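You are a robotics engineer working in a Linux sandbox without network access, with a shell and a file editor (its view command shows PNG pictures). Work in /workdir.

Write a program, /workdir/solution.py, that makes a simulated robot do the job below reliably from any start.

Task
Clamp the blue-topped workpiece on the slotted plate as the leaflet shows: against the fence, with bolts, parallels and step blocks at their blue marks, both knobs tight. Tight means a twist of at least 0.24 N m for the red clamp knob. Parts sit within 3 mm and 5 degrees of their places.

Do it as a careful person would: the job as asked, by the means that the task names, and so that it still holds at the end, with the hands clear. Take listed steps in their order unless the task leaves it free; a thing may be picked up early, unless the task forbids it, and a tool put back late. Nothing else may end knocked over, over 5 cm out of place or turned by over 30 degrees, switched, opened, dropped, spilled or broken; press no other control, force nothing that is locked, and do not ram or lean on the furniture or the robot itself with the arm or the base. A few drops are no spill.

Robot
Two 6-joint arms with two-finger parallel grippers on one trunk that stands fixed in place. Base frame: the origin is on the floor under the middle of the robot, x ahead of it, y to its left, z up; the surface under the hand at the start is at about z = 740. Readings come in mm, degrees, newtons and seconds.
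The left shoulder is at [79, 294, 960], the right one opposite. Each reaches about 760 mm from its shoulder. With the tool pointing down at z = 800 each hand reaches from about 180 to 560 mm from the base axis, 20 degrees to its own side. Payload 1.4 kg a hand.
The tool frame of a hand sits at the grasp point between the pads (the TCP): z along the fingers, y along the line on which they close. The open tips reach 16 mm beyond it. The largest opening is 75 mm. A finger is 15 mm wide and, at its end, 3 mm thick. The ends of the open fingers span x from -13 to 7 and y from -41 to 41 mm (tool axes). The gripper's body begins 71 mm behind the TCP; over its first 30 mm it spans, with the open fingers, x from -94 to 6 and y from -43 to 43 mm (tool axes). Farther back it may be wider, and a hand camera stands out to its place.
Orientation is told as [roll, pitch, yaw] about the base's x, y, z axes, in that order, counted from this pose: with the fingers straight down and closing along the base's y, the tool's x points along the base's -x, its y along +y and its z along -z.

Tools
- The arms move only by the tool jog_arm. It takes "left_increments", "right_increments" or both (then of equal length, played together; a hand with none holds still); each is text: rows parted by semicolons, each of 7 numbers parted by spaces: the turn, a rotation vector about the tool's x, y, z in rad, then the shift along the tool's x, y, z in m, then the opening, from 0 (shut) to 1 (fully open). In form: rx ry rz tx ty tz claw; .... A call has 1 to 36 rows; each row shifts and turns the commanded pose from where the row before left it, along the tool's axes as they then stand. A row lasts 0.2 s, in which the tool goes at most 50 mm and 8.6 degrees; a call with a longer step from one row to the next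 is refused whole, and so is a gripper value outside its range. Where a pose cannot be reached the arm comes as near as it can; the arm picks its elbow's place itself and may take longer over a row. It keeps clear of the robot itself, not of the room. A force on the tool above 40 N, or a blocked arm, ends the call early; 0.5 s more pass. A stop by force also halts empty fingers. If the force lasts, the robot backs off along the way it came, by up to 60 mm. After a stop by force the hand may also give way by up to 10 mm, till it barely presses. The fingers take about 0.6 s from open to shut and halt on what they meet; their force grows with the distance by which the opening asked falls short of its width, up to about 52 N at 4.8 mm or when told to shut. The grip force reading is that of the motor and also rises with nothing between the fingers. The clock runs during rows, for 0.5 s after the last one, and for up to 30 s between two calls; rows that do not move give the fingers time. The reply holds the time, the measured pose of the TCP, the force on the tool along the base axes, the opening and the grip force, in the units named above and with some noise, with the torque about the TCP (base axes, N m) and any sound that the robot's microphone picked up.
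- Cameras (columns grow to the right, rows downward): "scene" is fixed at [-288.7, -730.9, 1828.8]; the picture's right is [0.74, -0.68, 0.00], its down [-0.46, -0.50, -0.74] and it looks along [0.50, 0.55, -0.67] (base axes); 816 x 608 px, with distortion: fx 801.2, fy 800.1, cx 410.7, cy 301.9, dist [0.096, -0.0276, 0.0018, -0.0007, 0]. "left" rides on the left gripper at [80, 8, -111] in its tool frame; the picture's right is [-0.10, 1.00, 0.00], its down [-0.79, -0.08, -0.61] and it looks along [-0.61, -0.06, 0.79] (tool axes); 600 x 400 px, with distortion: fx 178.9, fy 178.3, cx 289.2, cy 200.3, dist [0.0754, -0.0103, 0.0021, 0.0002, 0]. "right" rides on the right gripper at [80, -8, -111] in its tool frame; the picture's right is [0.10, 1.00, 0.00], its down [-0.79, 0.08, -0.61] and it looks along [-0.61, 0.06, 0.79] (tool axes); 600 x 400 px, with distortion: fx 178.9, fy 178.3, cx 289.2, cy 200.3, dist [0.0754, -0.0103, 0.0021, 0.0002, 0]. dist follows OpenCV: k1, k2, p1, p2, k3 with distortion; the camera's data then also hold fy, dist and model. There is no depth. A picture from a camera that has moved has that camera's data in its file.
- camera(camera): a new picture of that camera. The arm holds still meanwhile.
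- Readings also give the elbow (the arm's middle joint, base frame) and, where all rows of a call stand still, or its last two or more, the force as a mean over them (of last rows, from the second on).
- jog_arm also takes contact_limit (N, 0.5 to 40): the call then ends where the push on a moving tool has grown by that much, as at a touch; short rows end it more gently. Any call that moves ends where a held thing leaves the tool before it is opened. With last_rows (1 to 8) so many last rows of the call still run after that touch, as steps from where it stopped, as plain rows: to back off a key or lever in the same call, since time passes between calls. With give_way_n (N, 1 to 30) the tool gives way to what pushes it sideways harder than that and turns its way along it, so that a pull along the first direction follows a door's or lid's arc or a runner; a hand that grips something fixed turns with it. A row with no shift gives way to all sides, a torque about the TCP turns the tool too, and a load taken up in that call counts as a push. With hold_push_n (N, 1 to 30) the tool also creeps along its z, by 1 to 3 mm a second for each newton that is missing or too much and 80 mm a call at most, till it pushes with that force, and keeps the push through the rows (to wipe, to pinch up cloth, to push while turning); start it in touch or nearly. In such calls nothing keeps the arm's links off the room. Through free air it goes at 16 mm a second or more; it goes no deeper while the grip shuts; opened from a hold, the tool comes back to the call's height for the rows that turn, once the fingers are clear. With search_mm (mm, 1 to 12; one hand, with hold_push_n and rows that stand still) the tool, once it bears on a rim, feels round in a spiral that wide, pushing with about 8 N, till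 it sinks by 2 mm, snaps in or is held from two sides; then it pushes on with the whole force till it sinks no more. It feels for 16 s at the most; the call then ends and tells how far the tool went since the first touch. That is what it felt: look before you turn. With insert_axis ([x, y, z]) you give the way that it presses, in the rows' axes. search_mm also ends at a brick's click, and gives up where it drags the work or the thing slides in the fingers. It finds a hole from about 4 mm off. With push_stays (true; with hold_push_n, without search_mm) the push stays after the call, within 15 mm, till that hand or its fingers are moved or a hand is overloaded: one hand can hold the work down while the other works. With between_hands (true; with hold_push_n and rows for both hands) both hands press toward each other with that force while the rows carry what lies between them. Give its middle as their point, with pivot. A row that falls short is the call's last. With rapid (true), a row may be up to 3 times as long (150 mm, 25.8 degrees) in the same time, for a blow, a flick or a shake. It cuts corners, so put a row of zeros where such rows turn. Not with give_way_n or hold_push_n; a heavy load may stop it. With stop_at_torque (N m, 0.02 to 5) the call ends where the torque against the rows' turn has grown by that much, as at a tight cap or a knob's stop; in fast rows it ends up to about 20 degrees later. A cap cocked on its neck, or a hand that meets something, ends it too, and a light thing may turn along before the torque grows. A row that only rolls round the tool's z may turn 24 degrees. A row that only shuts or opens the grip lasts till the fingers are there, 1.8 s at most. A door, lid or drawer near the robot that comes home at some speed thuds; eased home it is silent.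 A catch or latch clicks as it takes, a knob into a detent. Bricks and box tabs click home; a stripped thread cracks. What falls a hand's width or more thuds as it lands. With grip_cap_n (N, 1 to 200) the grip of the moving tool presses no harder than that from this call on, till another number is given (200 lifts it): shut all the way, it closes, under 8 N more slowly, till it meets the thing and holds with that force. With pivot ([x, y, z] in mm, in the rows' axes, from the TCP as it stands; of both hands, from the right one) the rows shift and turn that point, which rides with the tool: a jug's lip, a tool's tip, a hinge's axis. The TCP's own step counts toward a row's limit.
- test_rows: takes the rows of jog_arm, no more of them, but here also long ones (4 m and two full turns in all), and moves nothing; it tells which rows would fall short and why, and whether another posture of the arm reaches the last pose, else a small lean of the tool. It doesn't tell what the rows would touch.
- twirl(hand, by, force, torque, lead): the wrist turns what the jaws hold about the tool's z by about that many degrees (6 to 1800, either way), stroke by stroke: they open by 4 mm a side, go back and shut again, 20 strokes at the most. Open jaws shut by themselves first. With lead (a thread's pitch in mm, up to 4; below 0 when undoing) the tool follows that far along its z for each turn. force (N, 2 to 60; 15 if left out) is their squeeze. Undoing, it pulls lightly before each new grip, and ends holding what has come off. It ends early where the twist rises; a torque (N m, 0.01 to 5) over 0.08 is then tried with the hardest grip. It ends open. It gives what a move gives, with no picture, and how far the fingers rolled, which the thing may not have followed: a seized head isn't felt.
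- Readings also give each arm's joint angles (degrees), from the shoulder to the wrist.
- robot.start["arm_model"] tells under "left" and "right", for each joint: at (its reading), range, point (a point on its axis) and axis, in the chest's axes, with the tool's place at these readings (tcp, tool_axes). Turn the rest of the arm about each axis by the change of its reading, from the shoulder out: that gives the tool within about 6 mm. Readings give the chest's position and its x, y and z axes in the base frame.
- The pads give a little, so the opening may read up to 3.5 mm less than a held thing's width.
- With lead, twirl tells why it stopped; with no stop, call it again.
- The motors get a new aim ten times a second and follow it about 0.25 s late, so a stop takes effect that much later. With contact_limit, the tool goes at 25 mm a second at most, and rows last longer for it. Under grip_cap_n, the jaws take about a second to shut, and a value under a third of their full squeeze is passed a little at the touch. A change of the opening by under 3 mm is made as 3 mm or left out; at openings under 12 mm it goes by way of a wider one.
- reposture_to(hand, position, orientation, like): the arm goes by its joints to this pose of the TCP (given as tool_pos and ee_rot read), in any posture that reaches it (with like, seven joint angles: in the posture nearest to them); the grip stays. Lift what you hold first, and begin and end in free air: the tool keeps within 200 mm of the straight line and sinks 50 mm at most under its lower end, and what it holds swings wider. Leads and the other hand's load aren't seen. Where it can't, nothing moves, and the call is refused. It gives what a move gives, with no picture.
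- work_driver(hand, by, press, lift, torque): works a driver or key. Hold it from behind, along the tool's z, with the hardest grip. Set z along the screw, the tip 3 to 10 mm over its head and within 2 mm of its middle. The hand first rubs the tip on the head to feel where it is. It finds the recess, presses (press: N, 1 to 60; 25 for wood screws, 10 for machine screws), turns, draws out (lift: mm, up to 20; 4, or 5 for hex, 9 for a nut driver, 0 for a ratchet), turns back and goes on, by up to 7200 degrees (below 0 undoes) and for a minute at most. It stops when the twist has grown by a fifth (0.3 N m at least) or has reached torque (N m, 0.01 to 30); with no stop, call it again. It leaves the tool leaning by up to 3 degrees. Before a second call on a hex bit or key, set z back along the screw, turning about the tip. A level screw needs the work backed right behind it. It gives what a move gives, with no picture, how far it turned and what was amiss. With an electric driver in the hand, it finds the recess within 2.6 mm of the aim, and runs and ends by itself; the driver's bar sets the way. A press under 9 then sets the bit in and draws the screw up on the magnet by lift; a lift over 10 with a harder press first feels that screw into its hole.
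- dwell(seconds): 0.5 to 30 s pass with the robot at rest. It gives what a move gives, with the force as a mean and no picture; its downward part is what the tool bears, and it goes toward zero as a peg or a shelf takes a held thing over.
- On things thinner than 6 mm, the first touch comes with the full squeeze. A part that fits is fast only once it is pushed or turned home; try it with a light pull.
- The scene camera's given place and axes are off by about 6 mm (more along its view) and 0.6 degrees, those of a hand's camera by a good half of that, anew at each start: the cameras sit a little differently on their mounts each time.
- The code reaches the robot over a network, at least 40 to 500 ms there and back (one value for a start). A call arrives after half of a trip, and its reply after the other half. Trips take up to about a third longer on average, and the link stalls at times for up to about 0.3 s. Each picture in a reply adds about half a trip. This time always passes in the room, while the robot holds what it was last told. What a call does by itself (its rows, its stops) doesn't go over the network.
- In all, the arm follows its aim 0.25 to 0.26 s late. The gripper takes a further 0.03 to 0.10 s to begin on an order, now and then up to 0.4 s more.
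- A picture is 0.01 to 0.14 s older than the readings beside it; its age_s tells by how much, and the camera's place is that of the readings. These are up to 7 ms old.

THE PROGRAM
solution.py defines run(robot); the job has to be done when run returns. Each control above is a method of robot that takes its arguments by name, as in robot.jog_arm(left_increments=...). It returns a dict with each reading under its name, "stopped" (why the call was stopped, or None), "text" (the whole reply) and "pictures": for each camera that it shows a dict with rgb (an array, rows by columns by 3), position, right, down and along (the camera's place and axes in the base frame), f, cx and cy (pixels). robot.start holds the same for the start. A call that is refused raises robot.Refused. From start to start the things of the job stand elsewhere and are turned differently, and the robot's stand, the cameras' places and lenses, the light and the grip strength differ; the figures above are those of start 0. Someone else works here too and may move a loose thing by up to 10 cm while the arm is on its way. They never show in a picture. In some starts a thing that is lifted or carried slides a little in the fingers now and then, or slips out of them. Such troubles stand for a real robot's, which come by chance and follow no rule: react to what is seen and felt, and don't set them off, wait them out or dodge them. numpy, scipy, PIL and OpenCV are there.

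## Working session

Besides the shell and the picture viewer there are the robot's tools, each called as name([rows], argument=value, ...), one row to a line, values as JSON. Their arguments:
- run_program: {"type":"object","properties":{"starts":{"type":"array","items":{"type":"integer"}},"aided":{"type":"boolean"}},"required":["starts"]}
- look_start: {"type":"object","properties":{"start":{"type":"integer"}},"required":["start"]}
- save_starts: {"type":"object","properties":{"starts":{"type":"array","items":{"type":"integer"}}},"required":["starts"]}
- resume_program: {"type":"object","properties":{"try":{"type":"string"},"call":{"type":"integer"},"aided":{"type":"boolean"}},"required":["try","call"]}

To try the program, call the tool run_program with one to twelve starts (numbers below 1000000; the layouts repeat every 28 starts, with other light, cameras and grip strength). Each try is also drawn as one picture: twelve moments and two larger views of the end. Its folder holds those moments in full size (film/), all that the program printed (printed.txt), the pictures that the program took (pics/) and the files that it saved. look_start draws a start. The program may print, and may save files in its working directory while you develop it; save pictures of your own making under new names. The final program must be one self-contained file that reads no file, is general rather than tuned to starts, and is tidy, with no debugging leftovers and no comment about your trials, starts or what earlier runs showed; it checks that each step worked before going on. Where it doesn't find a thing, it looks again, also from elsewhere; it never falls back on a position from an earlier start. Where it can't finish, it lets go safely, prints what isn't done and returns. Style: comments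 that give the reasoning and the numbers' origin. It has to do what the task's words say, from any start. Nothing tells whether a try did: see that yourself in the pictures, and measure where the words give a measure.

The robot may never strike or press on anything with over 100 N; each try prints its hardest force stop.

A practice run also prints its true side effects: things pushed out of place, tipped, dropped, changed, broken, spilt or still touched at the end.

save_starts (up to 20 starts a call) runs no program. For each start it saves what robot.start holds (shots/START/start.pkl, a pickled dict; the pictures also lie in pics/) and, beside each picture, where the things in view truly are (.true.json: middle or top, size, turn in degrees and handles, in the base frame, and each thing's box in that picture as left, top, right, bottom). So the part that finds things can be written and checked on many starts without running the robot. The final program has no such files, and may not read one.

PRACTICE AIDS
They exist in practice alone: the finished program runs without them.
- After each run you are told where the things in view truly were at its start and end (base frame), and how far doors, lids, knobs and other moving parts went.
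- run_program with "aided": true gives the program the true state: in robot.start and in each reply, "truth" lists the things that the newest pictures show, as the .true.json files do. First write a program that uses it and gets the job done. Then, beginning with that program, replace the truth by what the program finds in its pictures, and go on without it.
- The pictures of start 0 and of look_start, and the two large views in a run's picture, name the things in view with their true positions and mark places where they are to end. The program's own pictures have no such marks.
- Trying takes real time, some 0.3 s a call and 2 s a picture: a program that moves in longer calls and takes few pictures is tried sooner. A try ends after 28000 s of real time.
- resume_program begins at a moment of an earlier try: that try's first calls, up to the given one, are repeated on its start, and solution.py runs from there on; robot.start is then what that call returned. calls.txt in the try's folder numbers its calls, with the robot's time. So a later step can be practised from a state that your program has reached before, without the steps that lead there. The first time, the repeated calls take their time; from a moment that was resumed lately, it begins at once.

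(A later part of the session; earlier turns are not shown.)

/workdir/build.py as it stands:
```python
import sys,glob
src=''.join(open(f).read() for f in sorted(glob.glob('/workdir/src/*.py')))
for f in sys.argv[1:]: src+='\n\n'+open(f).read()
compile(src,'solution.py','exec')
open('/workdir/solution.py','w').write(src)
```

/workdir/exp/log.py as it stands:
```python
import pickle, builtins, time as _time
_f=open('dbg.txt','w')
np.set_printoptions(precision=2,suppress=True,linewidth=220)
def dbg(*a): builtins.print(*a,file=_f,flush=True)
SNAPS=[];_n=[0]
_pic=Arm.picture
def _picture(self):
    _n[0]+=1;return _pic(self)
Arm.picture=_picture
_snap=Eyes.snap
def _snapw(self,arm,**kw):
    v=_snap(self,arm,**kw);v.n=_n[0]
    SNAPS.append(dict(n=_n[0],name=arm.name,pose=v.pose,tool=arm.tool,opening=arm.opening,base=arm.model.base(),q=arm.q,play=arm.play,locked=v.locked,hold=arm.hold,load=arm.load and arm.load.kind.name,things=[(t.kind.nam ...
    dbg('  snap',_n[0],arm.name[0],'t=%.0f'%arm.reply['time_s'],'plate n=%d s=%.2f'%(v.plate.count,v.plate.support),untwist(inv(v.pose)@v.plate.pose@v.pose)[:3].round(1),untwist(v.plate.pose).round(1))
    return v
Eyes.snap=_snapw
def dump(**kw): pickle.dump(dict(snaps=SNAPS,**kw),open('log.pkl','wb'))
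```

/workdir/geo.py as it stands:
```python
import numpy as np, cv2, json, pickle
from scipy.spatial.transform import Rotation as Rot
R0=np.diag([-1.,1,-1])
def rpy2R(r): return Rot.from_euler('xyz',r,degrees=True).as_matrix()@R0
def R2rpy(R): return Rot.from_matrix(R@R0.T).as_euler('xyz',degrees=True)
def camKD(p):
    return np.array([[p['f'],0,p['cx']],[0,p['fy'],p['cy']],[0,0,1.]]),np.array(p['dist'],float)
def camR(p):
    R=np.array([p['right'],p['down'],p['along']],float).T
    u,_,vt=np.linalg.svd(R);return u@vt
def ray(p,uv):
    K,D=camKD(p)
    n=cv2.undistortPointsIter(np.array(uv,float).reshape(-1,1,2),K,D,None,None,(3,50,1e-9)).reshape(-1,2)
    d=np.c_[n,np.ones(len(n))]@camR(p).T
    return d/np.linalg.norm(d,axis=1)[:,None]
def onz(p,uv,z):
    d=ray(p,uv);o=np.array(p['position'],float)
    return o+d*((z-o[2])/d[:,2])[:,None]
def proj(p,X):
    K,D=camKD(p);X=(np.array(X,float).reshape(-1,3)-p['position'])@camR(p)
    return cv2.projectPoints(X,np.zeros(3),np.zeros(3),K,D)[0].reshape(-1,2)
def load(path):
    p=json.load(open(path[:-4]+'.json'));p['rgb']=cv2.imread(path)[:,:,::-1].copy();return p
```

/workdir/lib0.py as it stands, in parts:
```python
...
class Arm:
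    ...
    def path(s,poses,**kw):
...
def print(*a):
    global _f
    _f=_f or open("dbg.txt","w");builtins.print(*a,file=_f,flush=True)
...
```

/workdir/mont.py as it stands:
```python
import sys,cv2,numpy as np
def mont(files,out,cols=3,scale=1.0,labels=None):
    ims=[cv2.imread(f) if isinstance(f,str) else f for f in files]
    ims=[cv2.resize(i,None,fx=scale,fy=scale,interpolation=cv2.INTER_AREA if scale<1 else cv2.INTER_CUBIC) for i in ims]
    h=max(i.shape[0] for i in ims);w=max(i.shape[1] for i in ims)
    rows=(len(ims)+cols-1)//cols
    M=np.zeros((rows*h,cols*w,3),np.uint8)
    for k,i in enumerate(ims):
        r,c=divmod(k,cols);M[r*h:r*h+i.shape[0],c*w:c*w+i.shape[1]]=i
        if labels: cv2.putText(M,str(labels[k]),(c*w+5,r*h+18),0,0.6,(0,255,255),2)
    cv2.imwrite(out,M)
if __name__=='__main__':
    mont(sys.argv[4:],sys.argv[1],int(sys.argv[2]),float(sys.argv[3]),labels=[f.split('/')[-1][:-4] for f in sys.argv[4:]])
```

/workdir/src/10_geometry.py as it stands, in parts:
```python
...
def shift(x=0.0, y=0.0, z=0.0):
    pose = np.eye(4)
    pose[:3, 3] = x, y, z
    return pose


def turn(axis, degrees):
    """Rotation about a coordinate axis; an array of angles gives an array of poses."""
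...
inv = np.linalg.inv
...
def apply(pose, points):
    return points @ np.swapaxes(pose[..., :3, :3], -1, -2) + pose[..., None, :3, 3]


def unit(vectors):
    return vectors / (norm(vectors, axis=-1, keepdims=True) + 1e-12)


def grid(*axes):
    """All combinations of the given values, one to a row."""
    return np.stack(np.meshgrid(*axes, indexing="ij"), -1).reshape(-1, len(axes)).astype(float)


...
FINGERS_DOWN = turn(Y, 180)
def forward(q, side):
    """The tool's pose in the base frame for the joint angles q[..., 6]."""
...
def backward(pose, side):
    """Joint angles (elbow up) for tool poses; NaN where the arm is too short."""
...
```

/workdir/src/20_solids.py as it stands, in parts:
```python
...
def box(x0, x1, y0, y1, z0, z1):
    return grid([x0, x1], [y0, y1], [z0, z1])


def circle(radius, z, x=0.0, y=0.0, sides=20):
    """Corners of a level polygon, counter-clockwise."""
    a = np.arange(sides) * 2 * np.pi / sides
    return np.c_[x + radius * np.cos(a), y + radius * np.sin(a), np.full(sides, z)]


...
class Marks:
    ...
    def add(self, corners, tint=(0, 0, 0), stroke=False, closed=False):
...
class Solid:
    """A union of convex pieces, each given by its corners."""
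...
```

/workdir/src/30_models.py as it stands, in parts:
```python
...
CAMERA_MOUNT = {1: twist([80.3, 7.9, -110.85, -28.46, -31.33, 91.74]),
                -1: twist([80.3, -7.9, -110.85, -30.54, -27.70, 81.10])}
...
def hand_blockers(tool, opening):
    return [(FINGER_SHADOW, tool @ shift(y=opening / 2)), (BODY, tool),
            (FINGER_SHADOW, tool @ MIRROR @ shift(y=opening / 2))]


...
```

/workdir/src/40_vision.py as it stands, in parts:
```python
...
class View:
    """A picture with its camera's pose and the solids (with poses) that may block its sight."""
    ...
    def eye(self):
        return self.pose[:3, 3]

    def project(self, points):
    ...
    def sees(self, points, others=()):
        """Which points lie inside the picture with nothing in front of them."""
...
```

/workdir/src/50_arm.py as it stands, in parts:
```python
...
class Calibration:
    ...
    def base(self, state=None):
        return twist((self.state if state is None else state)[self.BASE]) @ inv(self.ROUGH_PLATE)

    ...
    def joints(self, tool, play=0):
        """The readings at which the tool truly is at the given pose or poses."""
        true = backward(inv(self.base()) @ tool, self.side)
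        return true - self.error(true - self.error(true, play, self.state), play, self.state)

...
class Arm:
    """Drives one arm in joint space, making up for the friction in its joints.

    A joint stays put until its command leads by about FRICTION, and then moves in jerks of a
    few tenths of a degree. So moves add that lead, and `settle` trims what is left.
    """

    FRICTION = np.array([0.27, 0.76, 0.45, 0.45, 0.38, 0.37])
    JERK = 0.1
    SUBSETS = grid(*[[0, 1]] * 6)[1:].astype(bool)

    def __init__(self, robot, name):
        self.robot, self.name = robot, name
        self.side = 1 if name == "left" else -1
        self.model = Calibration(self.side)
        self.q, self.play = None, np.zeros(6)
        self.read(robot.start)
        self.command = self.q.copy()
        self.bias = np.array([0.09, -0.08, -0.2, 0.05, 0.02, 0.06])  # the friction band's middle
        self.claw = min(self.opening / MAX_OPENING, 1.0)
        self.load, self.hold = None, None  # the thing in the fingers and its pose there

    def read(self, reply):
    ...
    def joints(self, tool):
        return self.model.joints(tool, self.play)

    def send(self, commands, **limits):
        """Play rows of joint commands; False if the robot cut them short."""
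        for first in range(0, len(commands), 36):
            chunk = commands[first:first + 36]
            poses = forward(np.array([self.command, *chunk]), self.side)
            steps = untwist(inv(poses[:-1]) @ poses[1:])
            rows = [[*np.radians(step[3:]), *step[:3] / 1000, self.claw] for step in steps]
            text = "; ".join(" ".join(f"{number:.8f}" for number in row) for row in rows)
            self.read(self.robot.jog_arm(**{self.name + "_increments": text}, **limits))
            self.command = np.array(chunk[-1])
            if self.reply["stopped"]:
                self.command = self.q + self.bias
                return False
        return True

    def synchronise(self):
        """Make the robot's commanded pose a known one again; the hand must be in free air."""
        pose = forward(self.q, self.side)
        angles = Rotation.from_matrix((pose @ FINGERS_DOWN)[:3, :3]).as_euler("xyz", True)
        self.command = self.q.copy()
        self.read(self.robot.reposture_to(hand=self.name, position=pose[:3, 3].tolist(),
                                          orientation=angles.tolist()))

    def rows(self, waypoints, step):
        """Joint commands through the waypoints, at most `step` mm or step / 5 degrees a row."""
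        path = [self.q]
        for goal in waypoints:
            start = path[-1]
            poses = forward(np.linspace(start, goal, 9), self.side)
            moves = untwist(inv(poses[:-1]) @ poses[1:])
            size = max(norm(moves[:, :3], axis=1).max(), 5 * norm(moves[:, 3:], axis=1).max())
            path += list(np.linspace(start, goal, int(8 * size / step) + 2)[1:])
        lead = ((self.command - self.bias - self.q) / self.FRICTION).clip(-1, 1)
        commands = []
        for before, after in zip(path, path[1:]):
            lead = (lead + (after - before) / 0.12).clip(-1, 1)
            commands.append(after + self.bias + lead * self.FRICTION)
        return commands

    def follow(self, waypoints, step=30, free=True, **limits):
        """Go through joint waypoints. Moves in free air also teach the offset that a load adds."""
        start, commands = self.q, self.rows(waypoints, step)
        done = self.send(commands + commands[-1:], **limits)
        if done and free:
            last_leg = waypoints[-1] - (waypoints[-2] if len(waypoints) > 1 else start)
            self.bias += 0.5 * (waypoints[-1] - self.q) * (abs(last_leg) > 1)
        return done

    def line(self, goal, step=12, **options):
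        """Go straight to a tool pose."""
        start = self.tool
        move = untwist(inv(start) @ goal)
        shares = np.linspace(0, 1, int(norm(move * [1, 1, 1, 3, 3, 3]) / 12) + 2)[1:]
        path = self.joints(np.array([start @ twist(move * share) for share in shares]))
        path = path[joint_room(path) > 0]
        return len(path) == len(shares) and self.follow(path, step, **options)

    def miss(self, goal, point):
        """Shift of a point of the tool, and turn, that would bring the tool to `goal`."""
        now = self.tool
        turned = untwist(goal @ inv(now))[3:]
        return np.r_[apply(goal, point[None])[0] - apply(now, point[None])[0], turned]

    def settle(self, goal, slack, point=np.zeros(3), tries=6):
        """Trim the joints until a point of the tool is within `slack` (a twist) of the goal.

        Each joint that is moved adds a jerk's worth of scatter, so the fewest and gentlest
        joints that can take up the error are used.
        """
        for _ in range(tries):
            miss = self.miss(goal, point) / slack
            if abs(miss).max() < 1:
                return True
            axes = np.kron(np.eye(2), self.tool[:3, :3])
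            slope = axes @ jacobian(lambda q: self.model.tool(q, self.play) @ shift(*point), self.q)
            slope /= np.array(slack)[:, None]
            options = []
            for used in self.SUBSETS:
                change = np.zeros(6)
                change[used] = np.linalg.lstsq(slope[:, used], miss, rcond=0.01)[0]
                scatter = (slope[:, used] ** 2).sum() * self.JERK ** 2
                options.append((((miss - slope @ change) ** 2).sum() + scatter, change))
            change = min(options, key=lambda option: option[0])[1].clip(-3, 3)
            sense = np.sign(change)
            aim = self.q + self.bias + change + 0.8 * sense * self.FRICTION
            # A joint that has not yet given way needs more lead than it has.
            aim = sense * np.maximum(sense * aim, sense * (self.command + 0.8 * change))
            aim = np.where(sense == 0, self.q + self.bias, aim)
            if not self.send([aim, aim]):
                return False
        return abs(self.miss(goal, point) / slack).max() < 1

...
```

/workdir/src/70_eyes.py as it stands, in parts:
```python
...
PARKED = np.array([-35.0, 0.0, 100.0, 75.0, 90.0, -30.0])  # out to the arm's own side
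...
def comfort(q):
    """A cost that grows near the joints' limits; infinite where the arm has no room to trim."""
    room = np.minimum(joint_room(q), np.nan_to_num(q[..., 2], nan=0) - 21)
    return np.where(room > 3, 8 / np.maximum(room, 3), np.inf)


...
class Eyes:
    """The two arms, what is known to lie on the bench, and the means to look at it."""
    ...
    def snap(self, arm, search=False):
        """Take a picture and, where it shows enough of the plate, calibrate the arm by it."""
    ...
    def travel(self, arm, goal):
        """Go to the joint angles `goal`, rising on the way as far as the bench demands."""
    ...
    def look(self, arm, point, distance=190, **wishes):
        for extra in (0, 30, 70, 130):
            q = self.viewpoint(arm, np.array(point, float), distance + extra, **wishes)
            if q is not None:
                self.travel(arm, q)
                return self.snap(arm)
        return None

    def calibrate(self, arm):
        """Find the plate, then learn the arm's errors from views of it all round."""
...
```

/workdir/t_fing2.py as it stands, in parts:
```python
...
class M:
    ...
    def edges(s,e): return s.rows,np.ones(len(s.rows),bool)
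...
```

```bash
cd /workdir && head -95 runs/011_start12/dbg.txt | cut -c1-200; echo; head -12 runs/011_start1/dbg.txt
```

```text
  snap 3 l t=10 plate n=780 s=0.75 [-52.2  59.1  49.4] [ 64.7 -60.7  -7.2  -0.    1.1  -0.3]
  snap 4 l t=14 plate n=847 s=0.85 [ 0.  -0.1  2.2] [ 2.3 -0.2 -0.4 -0.2 -0.1  0.1]
  snap 5 l t=17 plate n=782 s=0.86 [-0.6  0.7  0.8] [ 0.4 -0.6  0.3  0.1  0.1  0.1]
  snap 6 l t=20 plate n=702 s=0.79 [-0.5 -0.2  0.4] [-0.9 -0.7 -0.5  0.   0.1 -0.1]
  snap 7 l t=25 plate n=782 s=0.88 [ 0.2 -0.7  1.4] [ 1.   0.8 -1.2  0.1 -0.1  0.1]
  snap 8 l t=29 plate n=796 s=0.84 [-1.  1.  0.] [-0.3 -0.8  0.8  0.   0.   0.1]
[-71.33  60.79   1.39   0.21  -0.2   -0.02   0.    -0.17  -0.25  -0.15   0.23   0.28  -1.02  -0.44  -3.91  -0.03   0.29   0.16   0.02   0.03   0.31  -0.13  -0.01   0.     0.    -0.07  -0.    -0.03   0
  -0.03  -0.04] [-0.03 -0.1  -0.04  0.04 -0.02  0.  ]
  snap 9 l t=34 plate n=569 s=0.88 [-0.1 -0.2 -0.3] [-0.2 -0.3 -0.   0.   0.   0. ]
  snap 10 l t=37 plate n=0 s=0.00 [ 0. -0. -0.] [0. 0. 0. 0. 0. 0.]
  snap 11 l t=40 plate n=0 s=0.00 [ 0. -0.  0.] [0. 0. 0. 0. 0. 0.]
  snap 12 l t=42 plate n=0 s=0.00 [0. 0. 0.] [0. 0. 0. 0. 0. 0.]
  snap 13 l t=46 plate n=616 s=0.90 [ 0.4  0.7 -0.7] [ 0.6  0.3  0.7 -0.1 -0.3 -0.1]
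  snap 14 l t=49 plate n=910 s=0.86 [ 0.2 -0.4 -0.4] [-0.4 -0.6  0.1 -0.  -0.  -0. ]
  snap 15 l t=54 plate n=973 s=0.77 [-0.3 -0.4 -0.1] [-1.  -0.  -0.6  0.   0.2 -0.1]
start [-0.11  2.2  -2.67  0.14  0.16  0.31] [-0.07  0.   -0.36  0.21  0.1  -0.06]
    [-0.8   0.49 -1.91 -0.37  0.38 -0.2 ]
    [-0.28  0.08  0.97 -0.55  0.1  -0.32]
  snap 16 l t=57 plate n=973 s=0.76 [-0.2  0.1  0.4] [-0.2 -0.7  0.2 -0.1  0.1 -0. ]
end [-0.8  -0.15  1.11 -0.62  0.18 -0.26]
  snap 17 l t=60 plate n=916 s=0.81 [-0.3 -0.  -0.5] [-0.9  0.   0.1  0.   0.1 -0.1]
start [-0.48 -0.98 -0.72 -0.17 -0.08  0.26] [-0.08 -0.15  0.1  -0.19  0.06  0.04]
    [ 1.21 -0.76  0.8  -0.04 -0.58  0.25]
    [ 0.41 -0.26 -1.19  0.11 -0.35  0.26]
    [-0.92  0.7  -0.96  0.33 -0.05  0.26]
    [ 0.96 -0.72  3.45 -0.06 -0.57  0.26]
    [ 0.82 -0.62  0.6   0.   -0.48  0.27]
    [-0.67  0.51 -0.53  0.29 -0.09  0.26]
    [ 1.3  -0.97  3.7  -0.12 -0.64  0.26]
    [-1.93  1.49 -1.13  0.57  0.28  0.26]
  snap 18 l t=70 plate n=926 s=0.81 [ 0.2  0.3 -0.1] [ 0.4 -0.1  0.5 -0.1 -0.1 -0. ]
end [-2.04  1.66 -1.27  0.58  0.3   0.34]
  snap 19 l t=73 plate n=878 s=0.82 [-0.4  0.4  0.2] [ 0.  -0.4  0.3 -0.   0.   0.1]
start [-1.17 -0.93 -0.04  0.26 -0.05  0.16] [-0.05 -0.07 -0.07 -0.02  0.18  0.03]
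    [ 0.91 -0.52  0.8   0.57 -0.48  0.4 ]
    [ 0.24 -0.47  0.42  0.51 -0.24  0.57]
    [ 0.29 -0.31  0.56  0.61 -0.3   0.41]
  snap 20 l t=77 plate n=877 s=0.82 [-0.  -0.2  0.2] [ 0.1  0.1 -0.4  0.1  0.1  0. ]
end [-0.25  0.3   0.21  0.67 -0.2   0.52]
[-71.14  60.75   2.82   0.19  -0.24  -0.05   0.01  -0.17  -0.06  -0.31   0.28   0.33  -1.01  -0.47  -3.93  -0.05   0.29   0.15   0.03   0.03   0.27  -0.15  -0.02  -0.01  -0.01  -0.05  -0.02  -0.02  -0
  -0.01  -0.07]
  snap 23 r t=92 plate n=859 s=0.86 [-68.   54.3  44.8] [ 60.6 -54.9  -9.7  -1.    1.2   3.8]
  snap 24 r t=96 plate n=854 s=0.93 [-2.5  1.5  3.2] [ 2.8 -7.  -0.2 -1.   0.2 -0.3]
  snap 25 r t=99 plate n=989 s=0.94 [-0.6 -0.4  0.4] [ 0.6 -0.6 -0.5 -0.  -0.  -0. ]
  snap 26 r t=102 plate n=685 s=0.95 [0.2 0.6 0.4] [ 0.4  0.4  0.4 -0.1 -0.1 -0. ]
  snap 27 r t=107 plate n=778 s=0.91 [-0.1  0.7 -0.1] [-0.3  0.2  0.4  0.1  0.2  0.1]
  snap 28 r t=110 plate n=802 s=0.90 [1.  0.1 0.3] [-0.2  1.1 -0.2  0.1  0.1 -0. ]
[-73.5   54.28   1.66  -0.12  -0.11  -0.14   0.04  -0.19  -0.29  -1.01  -0.47   3.65   0.27  -0.72  -2.04  -0.07   0.18   0.19   0.03   0.02   0.32  -0.16  -0.    -0.    -0.    -0.03   0.    -0.04  -0
   0.03  -0.06] [ 0.06  0.02 -0.21  0.06  0.19  0.15]
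  snap 29 r t=115 plate n=383 s=0.95 [0.  0.8 0.6] [ 0.1 -1.2 -0.2 -0.1  0.1  0. ]
  snap 30 r t=118 plate n=0 s=0.00 [0. 0. 0.] [0. 0. 0. 0. 0. 0.]
  snap 31 r t=121 plate n=0 s=0.00 [-0. -0.  0.] [0. 0. 0. 0. 0. 0.]
  snap 32 r t=124 plate n=65 s=0.99 [0.4 0.4 0.9] [ 0.6 -1.7 -2.2 -0.2 -0.1 -0.1]
  snap 33 r t=126 plate n=414 s=0.93 [-1.  -0.   0.4] [ 0.2 -0.  -1.4 -0.1 -0.4  0. ]
  snap 34 r t=130 plate n=902 s=0.96 [-0.3 -0.6 -0.7] [-0.6  1.   0.3  0.  -0.   0.1]
  snap 35 r t=134 plate n=1002 s=0.90 [ 0.1  0.  -0. ] [-0.3 -0.  -0.3 -0.1  0.1  0. ]
start [ 2.57 -1.39  1.48 -0.09  0.2   0.24] [ 0.02  0.09 -0.12 -0.34 -0.1  -0.17]
    [-0.48 -0.99  1.04  0.4   1.21 -0.42]
    [-0.74 -0.54  1.04  0.5   1.27 -0.03]
    [-0.87 -0.64  0.16  0.54  1.39 -0.32]
    [ 0.5   0.35  1.22  0.93  1.08 -0.67]
    [ 0.47 -0.14  0.75  0.77  1.08 -0.64]
    [-1.08 -0.02 -1.42  0.6   1.54 -0.02]
    [-0.74 -0.4  -1.28  0.4   1.39  0.27]
    [ 0.12  0.09 -0.58  0.54  1.16  0.21]
  snap 36 r t=145 plate n=1002 s=0.90 [0.2 0.2 0.2] [ 0.2  0.3  0.1  0.   0.  -0. ]
end [ 0.11  0.71 -0.73  0.55  1.2   0.44]
  snap 37 r t=148 plate n=916 s=0.95 [-0.3  0.2 -0.3] [ 0.1  0.6  0.7  0.2 -0.   0.1]
start [0.21 0.58 3.13 0.07 0.   0.19] [ 0.02  0.42 -0.85  0.32 -0.06 -0.11]
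    [ 0.13  0.14  2.12  0.11 -0.05  0.45]
    [-2.28 -1.38 -7.37 -0.51  1.02  0.43]
    [ 0.32 -0.11 -2.21 -0.15  0.2   0.19]
    [-1.35 -0.61  4.54  0.08 -0.04  0.07]
    [ 4.29  2.44  8.37  0.82 -1.41  0.07]
    [-3.51 -1.99 -6.97 -0.46  0.91 -0.04]
    [12.83  7.08 15.06  2.   -3.59 -0.04]
    [-2.07 -1.22  0.01 -0.31  0.57 -0.05]
  snap 38 r t=159 plate n=918 s=0.95 [-0.1  0.6 -0.2] [ 0.8  0.5  0.9  0.1 -0.1  0. ]
end [-1.38 -0.82  0.37 -0.23  0.42  0.13]
  snap 39 r t=161 plate n=947 s=0.93 [-0.4  0.1 -0.1] [ 0.4 -0.6  0.1 -0.  -0.  -0.1]
start [ 3.26  0.07  5.94  0.23 -0.59 -0.08] [ 0.08  0.3  -1.42  0.58 -0.06 -0.07]
    [-0.08 -0.21  1.19  0.2   0.25 -0.18]
  snap 40 r t=163 plate n=947 s=0.93 [-0.4 -0.  -0.2] [ 0.  -0.5  0.  -0.   0.  -0. ]
end [ 0.04 -0.44  0.83  0.12  0.32  0.01]
  snap 41 r t=165 plate n=910 s=0.90 [ 0.3  0.2 -0.3] [-0.7  0.5  0.2  0.   0.1  0.1]
start [-2.71 -1.59 -3.45 -0.33  0.53 -0.05] [ 0.09  0.25 -1.02  0.5   0.09  0.03]
    [-0.67 -0.46 -1.74  0.13 -0.1  -0.35]
    [-0.63 -0.65 -1.61  0.09 -0.12 -0.3 ]
    [ 0.21  0.28  2.18  0.49 -0.58 -0.45]
    [ 0.02  0.07  1.47  0.35 -0.55 -0.07]
  snap 42 r t=171 plate n=908 s=0.90 [-0.   0.   0.2] [ 0.3  0.  -0.1 -0.  -0.  -0.1]
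end [ 0.38  0.01  1.35  0.31 -0.53  0.05]
  snap 43 r t=173 plate n=1027 s=0.92 [-0.4 -0.2  0.2] [ 0.6 -0.9 -0.3 -0.1 -0.  -0.2]
start [-1.32 -4.56 -2.37 -0.18  0.13 -0.35] [ 0.1   0.07 -0.46  0.2   0.11  0.04]
    [-0.09 -0.15 -0.35  1.07 -0.09  0.14]

  snap 3 l t=9 plate n=902 s=0.86 [95.6  8.5 11.5] [ 8.7 88.4 -9.  -1.   2.6 -0.1]
  snap 4 l t=12 plate n=790 s=0.94 [1.9 0.3 1.7] [ 1.5  2.7 -0.7  0.2  0.1  0. ]
  snap 5 l t=14 plate n=999 s=0.94 [-0.2  1.3  0.9] [ 0.5 -1.1  0.4  0.   0.1 -0.1]
  snap 6 l t=17 plate n=692 s=0.95 [-0.3  0.2  0.3] [-0.3 -0.5  0.  -0.   0.  -0.1]
  snap 7 l t=21 plate n=794 s=0.93 [-0.2  0.2  0.8] [ 0.7  0.2 -0.2 -0.  -0.   0.1]
  snap 8 l t=24 plate n=981 s=0.93 [-0.3  0.5 -0.2] [-0.  -0.4  0.5 -0.   0.   0. ]
[-26.   -95.73   0.06  -0.03  -0.02  -0.41   0.02  -0.72  -0.13  -0.83   2.11   0.51   1.75  -0.75  -2.83  -0.06   0.31   0.05   0.03   0.02   0.3   -0.19  -0.     0.    -0.    -0.07  -0.02  -0.01   0.03   0.02  -0.01
   0.02  -0.02] [-0.   -0.19  0.04 -0.04  0.12  0.09]
  snap 9 l t=27 plate n=759 s=0.94 [-0.3 -1.2 -0.4] [-0.5 -0.4 -0.5  0.1 -0.1 -0. ]
  snap 10 l t=30 plate n=134 s=0.97 [ 0.4 -0.4  0.7] [-0.9  0.8 -1.6  0.1  0.1 -0.1]
  snap 11 l t=33 plate n=0 s=0.00 [0. 0. 0.] [0. 0. 0. 0. 0. 0.]
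  snap 12 l t=35 plate n=356 s=0.95 [-0.4  1.3 -0.9] [ 1.   1.3  0.3  0.  -0.3  0. ]
```

```bash
cd /workdir && cat > exp/e2.py <<'E'
def run(robot):
    E=Eyes(robot);rng=np.random.default_rng(1);L=[]
    arm=E.arms[0];E.arms[1].follow([PARKED],34)
    q0=backward(shift(440,120,880)@FINGERS_DOWN@turn(Y,-15),1)
    arm.follow([q0]);arm.synchronise();c=np.array([0.09, -0.08, -0.2, 0.05, 0.02, 0.06])
    for js in ([3],[4],[0],[1],[3,4,5]):
        for k in range(40):
            q=arm.q.copy();d=np.zeros(6)
            for j in js: d[j]=rng.uniform(.1,.9)*(rng.choice([-1,1]) if abs(q[j]-q0[j])<1.5 else np.sign(q0[j]-q[j]))
            aim=q+c+d+np.sign(d)*arm.FRICTION*.6
            arm.send([aim,aim]);q1=arm.q.copy();arm.send([q1+c])
            L.append((js,q,aim-c,q1,arm.q.copy()))
    dump(L=L)
E
python build.py exp/log.py exp/e2.py
```

```text
(no output)
```

run_program(starts=[5], aided=true)

```text
start 5: the program ran to its end; ended at 382 s after 403 calls; force stops 0; side effects: none; picture: runs/012_start5/film.png
truly, at the start (base frame, mm): stop fence middle [550.0, -355.0, 759.0], turned 161.0 degrees; blue-topped workpiece middle [354.0, 234.0, 750.0], turned 146.0 degrees; slot bolt middle [610.0, -238.0, 787.0], turned -90.0 degrees; short parallel middle [383.0, 123.0, 748.0], turned -63.0 degrees; tall step block middle [607.0, 135.0, 762.0], turned -7.0 degrees; strap clamp middle [537.0, 219.0, 745.0], turned -118.0 degrees; thick washer middle [460.0, -238.0, 759.0], turned -90.0 degrees; slot bolt middle [610.0, -306.0, 787.0], turned -90.0 degrees; short parallel middle [463.0, 219.0, 748.0], turned -20.0 degrees; tall step block middle [662.0, 191.0, 762.0], turned 60.0 degrees; strap clamp middle [602.0, 268.0, 745.0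], turned -80.0 degrees; thick washer middle [460.0, -306.0, 759.0], turned -90.0 degrees; red clamp knob middle [358.0, -146.0, 750.0], turned -98.0 degrees; red clamp knob middle [378.0, -267.0, 758.0], turned 37.0 degrees; clamping kit board middle [500.0, -272.0, 752.0], turned -90.0 degrees; bearing cap middle [430.0, -405.0, 746.0], turned 0.0 degrees
truly, at the end (base frame, mm): stop fence middle [550.0, -355.0, 759.0], turned 161.0 degrees; blue-topped workpiece middle [354.0, 234.0, 750.0], turned 146.0 degrees; slot bolt middle [610.0, -238.0, 787.0], turned -90.0 degrees; short parallel middle [383.0, 123.0, 748.0], turned -63.0 degrees; tall step block middle [607.0, 135.0, 762.0], turned -7.0 degrees; strap clamp middle [537.0, 219.0, 745.0], turned -118.0 degrees; thick washer middle [460.0, -238.0, 759.0], turned -90.0 degrees; slot bolt middle [610.0, -306.0, 787.0], turned -90.0 degrees; short parallel middle [463.0, 219.0, 748.0], turned -20.0 degrees; tall step block middle [662.0, 191.0, 762.0], turned 60.0 degrees; strap clamp middle [602.0, 268.0, 745.0], turned -80.0 degrees; thick washer middle [460.0, -306.0, 759.0], turned -90.0 degrees; red clamp knob middle [358.0, -146.0, 750.0], turned -98.0 degrees; red clamp knob middle [378.0, -267.0, 758.0], turned 37.0 degrees; short gib strip middle [373.0, -536.0, 751.0], turned 0.0 degrees; bearing cap middle [430.0, -405.0, 746.0], turned 0.0 degrees
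```

```bash
cd /workdir && cat > plot.py <<'E'
import numpy as np,cv2
def plot(series,xr,yr,w=420,h=300,title='',gx=None,gy=None):
    im=np.full((h,w,3),255,'u1');f=lambda x,y:(int((x-xr[0])/(xr[1]-xr[0])*w),int(h-(y-yr[0])/(yr[1]-yr[0])*h))
    if gx:
        for x in np.arange(np.ceil(xr[0]/gx)*gx,xr[1],gx): cv2.line(im,f(x,yr[0]),f(x,yr[1]),(220,220,220) if abs(x)>1e-9 else (0,0,0))
    if gy:
        for y in np.arange(np.ceil(yr[0]/gy)*gy,yr[1],gy): cv2.line(im,f(xr[0],y),f(xr[1],y),(220,220,220) if abs(y)>1e-9 else (0,0,0))
    for (x,y),c in zip(series,[(255,0,0),(0,0,255),(0,160,0),(0,0,0),(200,0,200),(0,160,200),(160,160,0),(100,100,100)]):
        for a,b in zip(x,y): cv2.circle(im,f(a,b),2,c,-1)
    cv2.putText(im,title,(5,15),0,.5,(0,0,0));cv2.rectangle(im,(0,0),(w-1,h-1),(0,0,0));return im
E
python - <<'E'
from dev import *
from plot import plot
L=pickle.load(open('runs/012_start5/log.pkl','rb'))['L'];ims=[]
for js,j in (([3],3),([4],4),([0],0),([1],1),([3,4,5],3),([3,4,5],5)):
    A=np.array([l[1:] for l in L if l[0]==js]);q,aim,q1,q2=A[:,0],A[:,1],A[:,2],A[:,3]
    ims.append(plot([((aim-q)[:,j],(q1-q)[:,j]),((aim-q)[:,j],(q2-q1)[:,j])],(-1.5,1.5),(-1.2,1.2),title=str((js,j)),gx=.25,gy=.25))
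    print(js,j,'others moved',(q1-q).std(0),'after relax',(q2-q1).std(0))
mont(ims,'tmp/m.png',3)
E
```

```text
[3] 3 others moved [0.04 0.03 0.06 0.37 0.04 0.02] after relax [0.03 0.03 0.07 0.11 0.04 0.02]
[4] 4 others moved [0.04 0.03 0.05 0.07 0.49 0.04] after relax [0.04 0.03 0.07 0.08 0.05 0.03]
[0] 0 others moved [0.38 0.05 0.11 0.11 0.03 0.04] after relax [0.1  0.03 0.1  0.09 0.02 0.03]
[1] 1 others moved [0.05 0.21 0.09 0.13 0.04 0.01] after relax [0.04 0.05 0.07 0.14 0.05 0.01]
[3, 4, 5] 3 others moved [0.04 0.04 0.06 0.41 0.41 0.43] after relax [0.05 0.04 0.07 0.08 0.07 0.05]
[3, 4, 5] 5 others moved [0.04 0.04 0.06 0.41 0.41 0.43] after relax [0.05 0.04 0.07 0.08 0.07 0.05]
```

View /workdir/tmp/m.png

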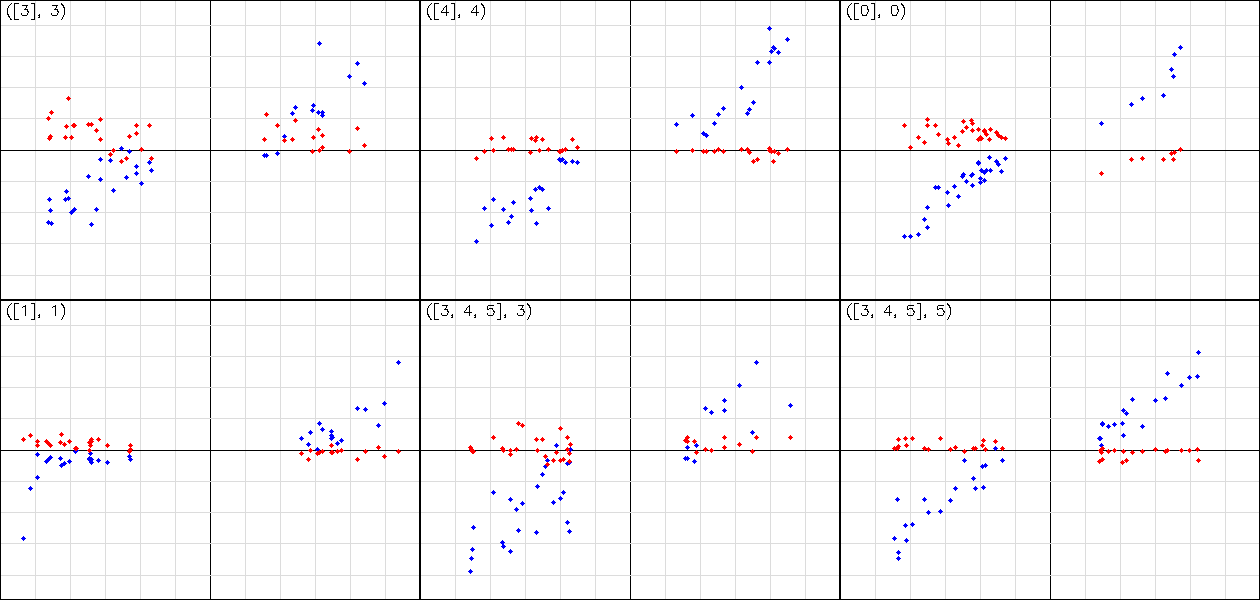

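```bash
cd /workdir && python - <<'E'
s=open('src/50_arm.py').read()
s=s.replace("""    SUBSETS = grid(*[[0, 1]] * 6)[1:].astype(bool)
""","""    # The elbow is no use for trimming: near full reach it turns far for little effect.
    SUBSETS = grid([0, 1], [0, 1], [0], [0, 1], [0, 1], [0, 1])[1:].astype(bool)
""")
s=s.replace("""        self.bias = np.array([0.09, -0.08, -0.2, 0.05, 0.02, 0.06])  # the friction band's middle
""","""        self.lead = np.zeros(6)  # from -1 to 1: which way each joint's friction is taken up
        self.bias = np.zeros(6)  # what the command needs besides, mostly for weight
""")
s=s.replace("""                self.command = self.q + self.bias
                return False""","""                self.command, self.lead = self.q.copy(), np.zeros(6)
                return False""")
s=s.replace("""        self.command = self.q.copy()
        self.read(self.robot.rep""","""        self.command, self.lead = self.q.copy(), np.zeros(6)
        self.read(self.robot.rep""")
a=s.index("        lead = ((self.command");b=s.index("    def line(")
s=s[:a]+'''        commands = []
        for before, after in zip(path, path[1:]):
            self.lead = (self.lead + (after - before) / 0.15).clip(-1, 1)
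            commands.append(after + self.bias + self.lead * self.FRICTION)
        return commands

    def follow(self, waypoints, step=30, free=True, **limits):
        """Go through joint waypoints. Moves in free air also teach the bias."""
        commands = self.rows(waypoints, step)
        done = self.send(commands + commands[-1:], **limits)
        if done and free:
            self.bias += 0.7 * (waypoints[-1] - self.q)
        return done

'''+s[b:]
s=s.replace("def settle(self, goal, slack, point=np.zeros(3), tries=6):","def settle(self, goal, slack, point=np.zeros(3), tries=6, free=True):")
a=s.index("                change[used] = np.linalg.lstsq");b=s.index("        return abs(self.miss(goal, point) / slack).max() < 1")
s=s[:a]+'''                few = slope[:, used]
                change[used] = np.linalg.solve(few.T @ few + np.eye(used.sum()), few.T @ miss)
                scatter = (few ** 2).sum() * self.JERK ** 2
                options.append((((miss - slope @ change) ** 2).sum() + scatter, change))
            change = min(options, key=lambda option: option[0])[1].clip(-2, 2)
            lead = np.where(change == 0, self.lead, np.sign(change))
            # Coming from rest, a joint needs less lead than after a long move.
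            aim = self.command + 0.85 * change + 0.6 * (lead - self.lead) * self.FRICTION
            self.lead = lead
            if not self.send([aim, aim]):
                return False
            if free:
                self.bias += 0.3 * (aim - self.q - lead * self.FRICTION - self.bias)
'''+s[b:]
open('src/50_arm.py','w').write(s)
s=open('src/70_eyes.py').read()
s=s.replace("nan=0) - 21)","nan=0) - 25)")
open('src/70_eyes.py','w').write(s)
E
cat > exp/e3.py <<'E'
def run(robot):
    E=Eyes(robot);rng=np.random.default_rng(1);truth=robot.start['truth'];tags=[]
    try:
      for arm in E.arms:
        E.calibrate(arm)
        for t in truth:
            if not E.things or 1:
                p=apply(arm.model.base(),np.array([t.get('middle',t.get('top'))],float))[0]
                if any(k in t['name'] for k in('bolt','block','fence','knob','workp')) and arm.side==1: E.things.append(type('T',(),dict(kind=type('K',(),dict(name='x',solid=Solid(box(-20,20,-20,20,-20,t['size'][2]/2)))),pose=shift(*p))))
        done=set()
        for t in truth:
            left=any(k in t['name'] for k in('parallel','block','strap','workp'));right=any(k in t['name'] for k in('bolt','thick washer','fence','knob'))
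            if (left if arm.side==1 else right) and t['name'] not in done:
                done.add(t['name']);p=apply(arm.model.base(),np.array([t.get('middle',t.get('top'))],float))[0];av=[]
                for tilt,d in((0,160),(40,100),(55,80),(55,80)):
                    v=E.look(arm,p,d,tilt=tilt,avoid=av)
                    if v: av.append(unit(p-v.eye));tags.append((v.n,t['name'],p))
        for y in (105,-105):
            av=[];p=np.array([0,y,-5.])
            for h in (0,90,-90):
                v=E.look(arm,p,80,heading=h,tilt=55)
                if v: tags.append((v.n,'pocket',p))
        for k in range(6):
            goal=shift(rng.uniform(-20,20),rng.uniform(-40,60)*arm.side,70)@turn(Z,rng.uniform(-60,0)*arm.side)@FINGERS_DOWN@turn(Y,-rng.uniform(0,35))
            q=arm.joints(goal)
            if not np.isfinite(comfort(q)): continue
            E.travel(arm,q);E.snap(arm);dbg('start',arm.miss(goal,np.zeros(3)),arm.bias,q)
            for i in range(8):
                ok=arm.settle(goal,[.35,.35,1.5,1.5,1.5,1],tries=1);dbg('    m',arm.miss(goal,np.zeros(3)))
                if ok: break
            E.snap(arm);dbg('end',arm.miss(goal,np.zeros(3)))
    finally: dump(truth=truth,tags=tags)
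E
python build.py exp/log.py exp/e3.py; python -c "
import json;print(json.load(open('/workdir/shots/2/pics/000_scene.true.json'))[:2] if 1 else 0)" 2>&1 | cut -c1-700
```

```text
Traceback (most recent call last):
  File "<string>", line 2, in <module>
    import json;print(json.load(open('/workdir/shots/2/pics/000_scene.true.json'))[:2] if 1 else 0)
                      ~~~~~~~~~~~~~~~~~~~~~~~~~~~~~~~~~~~~~~~~~~~~~~~~~~~~~~~~~~~~^^^^
KeyError: slice(None, 2, None)
```

```bash
cd /workdir && head -c 700 shots/2/pics/000_scene.true.json; echo; python -c "
import pickle;L=pickle.load(open('runs/011_start1/log.pkl','rb'));t=L['truth'];print(type(t),len(t));print(t[:2]);print([x['name'] for x in t])"
```

```text
{"time_s": 0.0, "things": [{"name": "stop fence", "centre": [494.0, -191.0, 769.0], "size": [56.0, 14.0, 38.0], "yaw": -97.0, "tilt": 0, "foot_top_z": [750.0, 788.0], "box": [549, 430, 580, 476]}, {"name": "blue-topped workpiece", "centre": [299.0, 210.0, 750.0], "size": [60.0, 50.0, 20.0], "yaw": -100.0, "tilt": 0, "foot_top_z": [740.0, 760.0], "box": [303, 292, 342, 335]}, {"name": "slot bolt", "centre": [567.0, -158.0, 787.0], "size": [22.0, 17.0, 78.0], "yaw": -74.0, "tilt": 0, "foot_top_z": [748.0, 826.0], "box": [580, 393, 603, 426]}, {"name": "short parallel", "centre": [378.0, 260.0, 748.0], "size": [10.0, 70.0, 16.0], "yaw": -23.0, "tilt": 0, "foot_top_z": [740.0, 756.0], "box": [34
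<class 'list'> 16
[{'name': 'stop fence', 'centre': [597.0, -270.0, 759.0], 'size': [56.0, 14.0, 38.0], 'yaw': 64.0, 'tilt': 0, 'foot_top_z': [740.0, 778.0]}, {'name': 'blue-topped workpiece', 'centre': [292.0, 365.0, 750.0], 'size': [60.0, 50.0, 20.0], 'yaw': -88.0, 'tilt': 0, 'foot_top_z': [740.0, 760.0]}]
['stop fence', 'blue-topped workpiece', 'slot bolt', 'short parallel', 'tall step block', 'strap clamp', 'thick washer', 'slot bolt', 'short parallel', 'tall step block', 'strap clamp', 'thick washer', 'red clamp knob', 'red clamp knob', 'short gib strip', 'long gib strip']
```

```bash
cd /workdir && sed -i "s/t.get('middle',t.get('top'))/t['centre']/g" exp/e3.py && python build.py exp/log.py exp/e3.py
```

```text
(no output)
```

run_program(starts=[7], aided=true)

```text
start 7: the program crashed; ended at 38 s after 27 calls; force stops 0; side effects: none; picture: runs/013_start7/film.png
truly, at the start (base frame, mm): stop fence middle [455.0, -243.0, 767.0], turned 92.0 degrees; blue-topped workpiece middle [246.0, 243.0, 750.0], turned 174.0 degrees; slot bolt middle [510.0, -238.0, 787.0], turned -90.0 degrees; short parallel middle [317.0, 170.0, 748.0], turned -45.0 degrees; tall step block middle [584.0, 229.0, 762.0], turned -43.0 degrees; strap clamp middle [341.0, 316.0, 745.0], turned 37.0 degrees; thick washer middle [360.0, -238.0, 759.0], turned -90.0 degrees; slot bolt middle [510.0, -306.0, 787.0], turned -90.0 degrees; short parallel middle [350.0, 257.0, 748.0], turned -91.0 degrees; tall step block middle [579.0, 296.0, 762.0], turned 6.0 degrees; strap clamp middle [500.0, 218.0, 745.0], turned 113.0 degrees; thick washer middle [360.0, -306.0, 759.0], turned -90.0 degrees; red clamp knob middle [254.0, -113.0, 750.0], turned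 171.0 degrees; red clamp knob middle [268.0, -348.0, 750.0], turned 118.0 degrees; clamping kit board middle [400.0, -272.0, 752.0], turned -90.0 degrees; bearing cap middle [330.0, -405.0, 746.0], turned 0.0 degrees
truly, at the end (base frame, mm): stop fence middle [455.0, -243.0, 767.0], turned 92.0 degrees; blue-topped workpiece middle [246.0, 243.0, 750.0], turned 174.0 degrees; slot bolt middle [510.0, -238.0, 787.0], turned -90.0 degrees; short parallel middle [317.0, 170.0, 748.0], turned -45.0 degrees; tall step block middle [584.0, 229.0, 762.0], turned -43.0 degrees; strap clamp middle [341.0, 316.0, 745.0], turned 37.0 degrees; thick washer middle [360.0, -238.0, 759.0], turned -90.0 degrees; slot bolt middle [510.0, -306.0, 787.0], turned -90.0 degrees; short parallel middle [350.0, 257.0, 748.0], turned -91.0 degrees; tall step block middle [579.0, 296.0, 762.0], turned 6.0 degrees; strap clamp middle [500.0, 218.0, 745.0], turned 113.0 degrees; thick washer middle [360.0, -306.0, 759.0], turned -90.0 degrees; red clamp knob middle [254.0, -113.0, 750.0], turned 171.0 degrees; red clamp knob middle [268.0, -348.0, 750.0], turned 118.0 degrees; short gib strip middle [273.0, -536.0, 751.0], turned 0.0 degrees; long gib strip middle [323.0, -548.0, 751.0], turned 0.0 degrees
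Traceback (most recent call last):
  File "solution.py", line 993, in run
    v=E.look(arm,p,d,tilt=tilt,avoid=av)
  File "solution.py", line 926, in look
    self.travel(arm, q)
    ~~~~~~~~~~~^^^^^^^^
  File "solution.py", line 897, in travel
    return arm.follow([*tops, goal] if rise else [goal], 34)
           ~~~~~~~~~~^^^^^^^^^^^^^^^^^^^^^^^^^^^^^^^^^^^^^^^
  File "solution.py", line 656, in follow
    done = self.send(commands + commands[-1:], **limits)
  File "solution.py", line 623, in send
    self.read(self.robot.jog_arm(**{self.name + "_increments": text}, **limits))
              ~~~~~~~~~~~~~~~~~~^^^^^^^^^^^^^^^^^^^^^^^^^^^^^^^^^^^^^^^^^^^^^^^
Refused: row 1 steps farther than a row can; nothing moved
```

```bash
cd /workdir && cat >> dev.py <<'E'
def runviews(run):
    L=pickle.load(open(f'/workdir/runs/{run}/log.pkl','rb'))
    files=sorted((f for f in glob.glob(f'/workdir/runs/{run}/pics/*.png') if not f.split('/')[-1].startswith('000_')),key=lambda f:int(f.split('/')[-1].split('_')[0]))
    S={s['n']:s for s in L['snaps']}
    def get(n):
        s=S[n];v=View(load(files[n-1]),s['pose'],hand_blockers(s['tool'],s['opening']));v.info=s;v.file=files[n-1];return v
    return L,get
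def zoom(v,p,half,out=400,up=True):
    """virtual upright pinhole view centred on world point p, covering +-half mm"""
    z=unit(p-v.eye);x=unit(np.cross(z,[0,0,1.]));y=np.cross(z,x);g=(np.arange(out)-out/2+.5)/out*2*half
    P=p+g[None,:,None]*x+g[:,None,None]*y
    im=cv2.remap(v.rgb,v.project(P).astype('f4'),None,cv2.INTER_CUBIC).clip(0,255)
    def to(Q):
        d=Q-v.eye;d=d/(d@z)[:,None]*((p-v.eye)@z);return np.c_[d@x,d@y]/(2*half)*out+out/2-.5
    return (255*(im/255)**.75).astype('u1')[:,:,::-1].copy(),to
def over(v,p,half,items,out=400,others=()):
    im,to=zoom(v,p,half,out)
    for shape,pose in items:
        rows,o=shape.edges(apply(inv(pose),v.eye[None])[0]);P=apply(pose,rows[:,:3]);s=v.sees(P,others)
        for x,k in zip(to(P[s]),o[s]): cv2.circle(im,tuple(int(a*16) for a in x),14,(0,255,0) if k else (0,255,255),-1,cv2.LINE_AA,4)
    return im
E
grep -v snap runs/013_start7/dbg.txt | cut -c1-120 | head -60; python - <<'E'
from dev import *
L,get=runviews('013_start7')
T=[t for t in L['tags'] if t[1]!='pocket'];print([(t[0],t[1]) for t in L['tags']])
mont([zoom(get(n),p,48,300)[0] for n,name,p in T],'tmp/m.png',6,labels=[t[0] for t in T])
E
```

```text
[(9, 'blue-topped workpiece'), (10, 'blue-topped workpiece'), (11, 'blue-topped workpiece'), (12, 'blue-topped workpiece')]
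```

View /workdir/tmp/m.png

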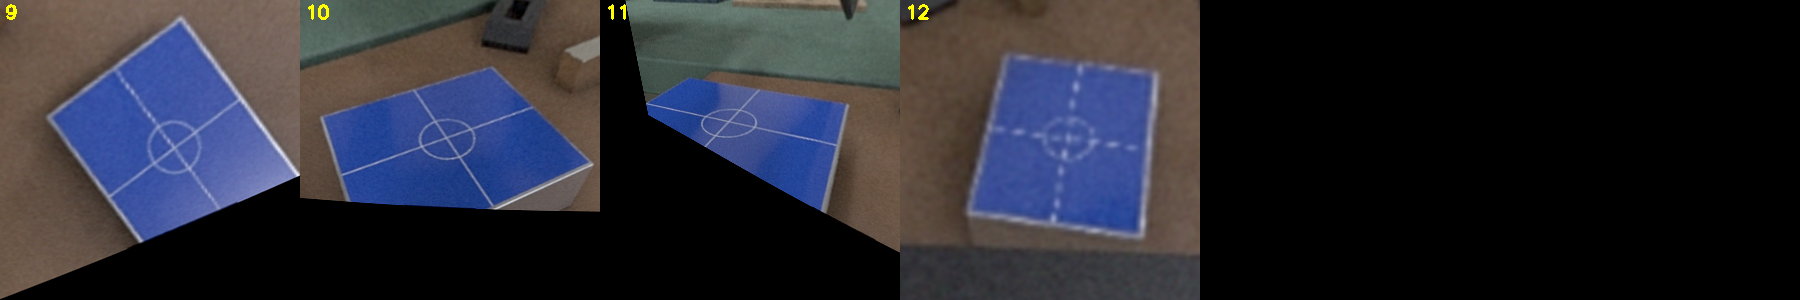

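```bash
cd /workdir && tail -8 runs/013_start7/calls.txt | cut -c1-250; python - <<'E'
from dev import *
L,get=runviews('013_start7')
for s in L['snaps'][-5:]: print(s['n'],s['q'],forward(s['q'],1)[:3,3],(forward(s['q'],1)@CAMERA_MOUNT[1])[:3,3])
E
```

```text
19 25.0 s jog_arm
20 25.1 s camera
21 30.4 s jog_arm
22 30.6 s camera
23 32.3 s jog_arm
24 32.4 s camera
25 36.9 s jog_arm
26 37.0 s camera
8 [ 46.83  35.61  91.81  34.88 101.69  29.56] [371.24 -13.52 831.93] [262.21  22.99 906.61]
9 [ 17.47  24.57 119.36  35.77  91.31   1.44] [327.72 218.57 796.88] [251.41 246.1  907.41]
10 [ 17.15   5.15 153.9    9.87 130.2   72.65] [290.81 307.59 789.21] [216.71 196.2  819.2 ]
11 [ 20.07  18.74 140.94  25.81 141.47  96.67] [312.28 317.46 789.84] [267.2 188.1 795.6]
12 [ 15.85 -15.74 148.19  37.26  96.71  24.75] [227.16 253.72 848.44] [125.91 241.7  940.1 ]
```

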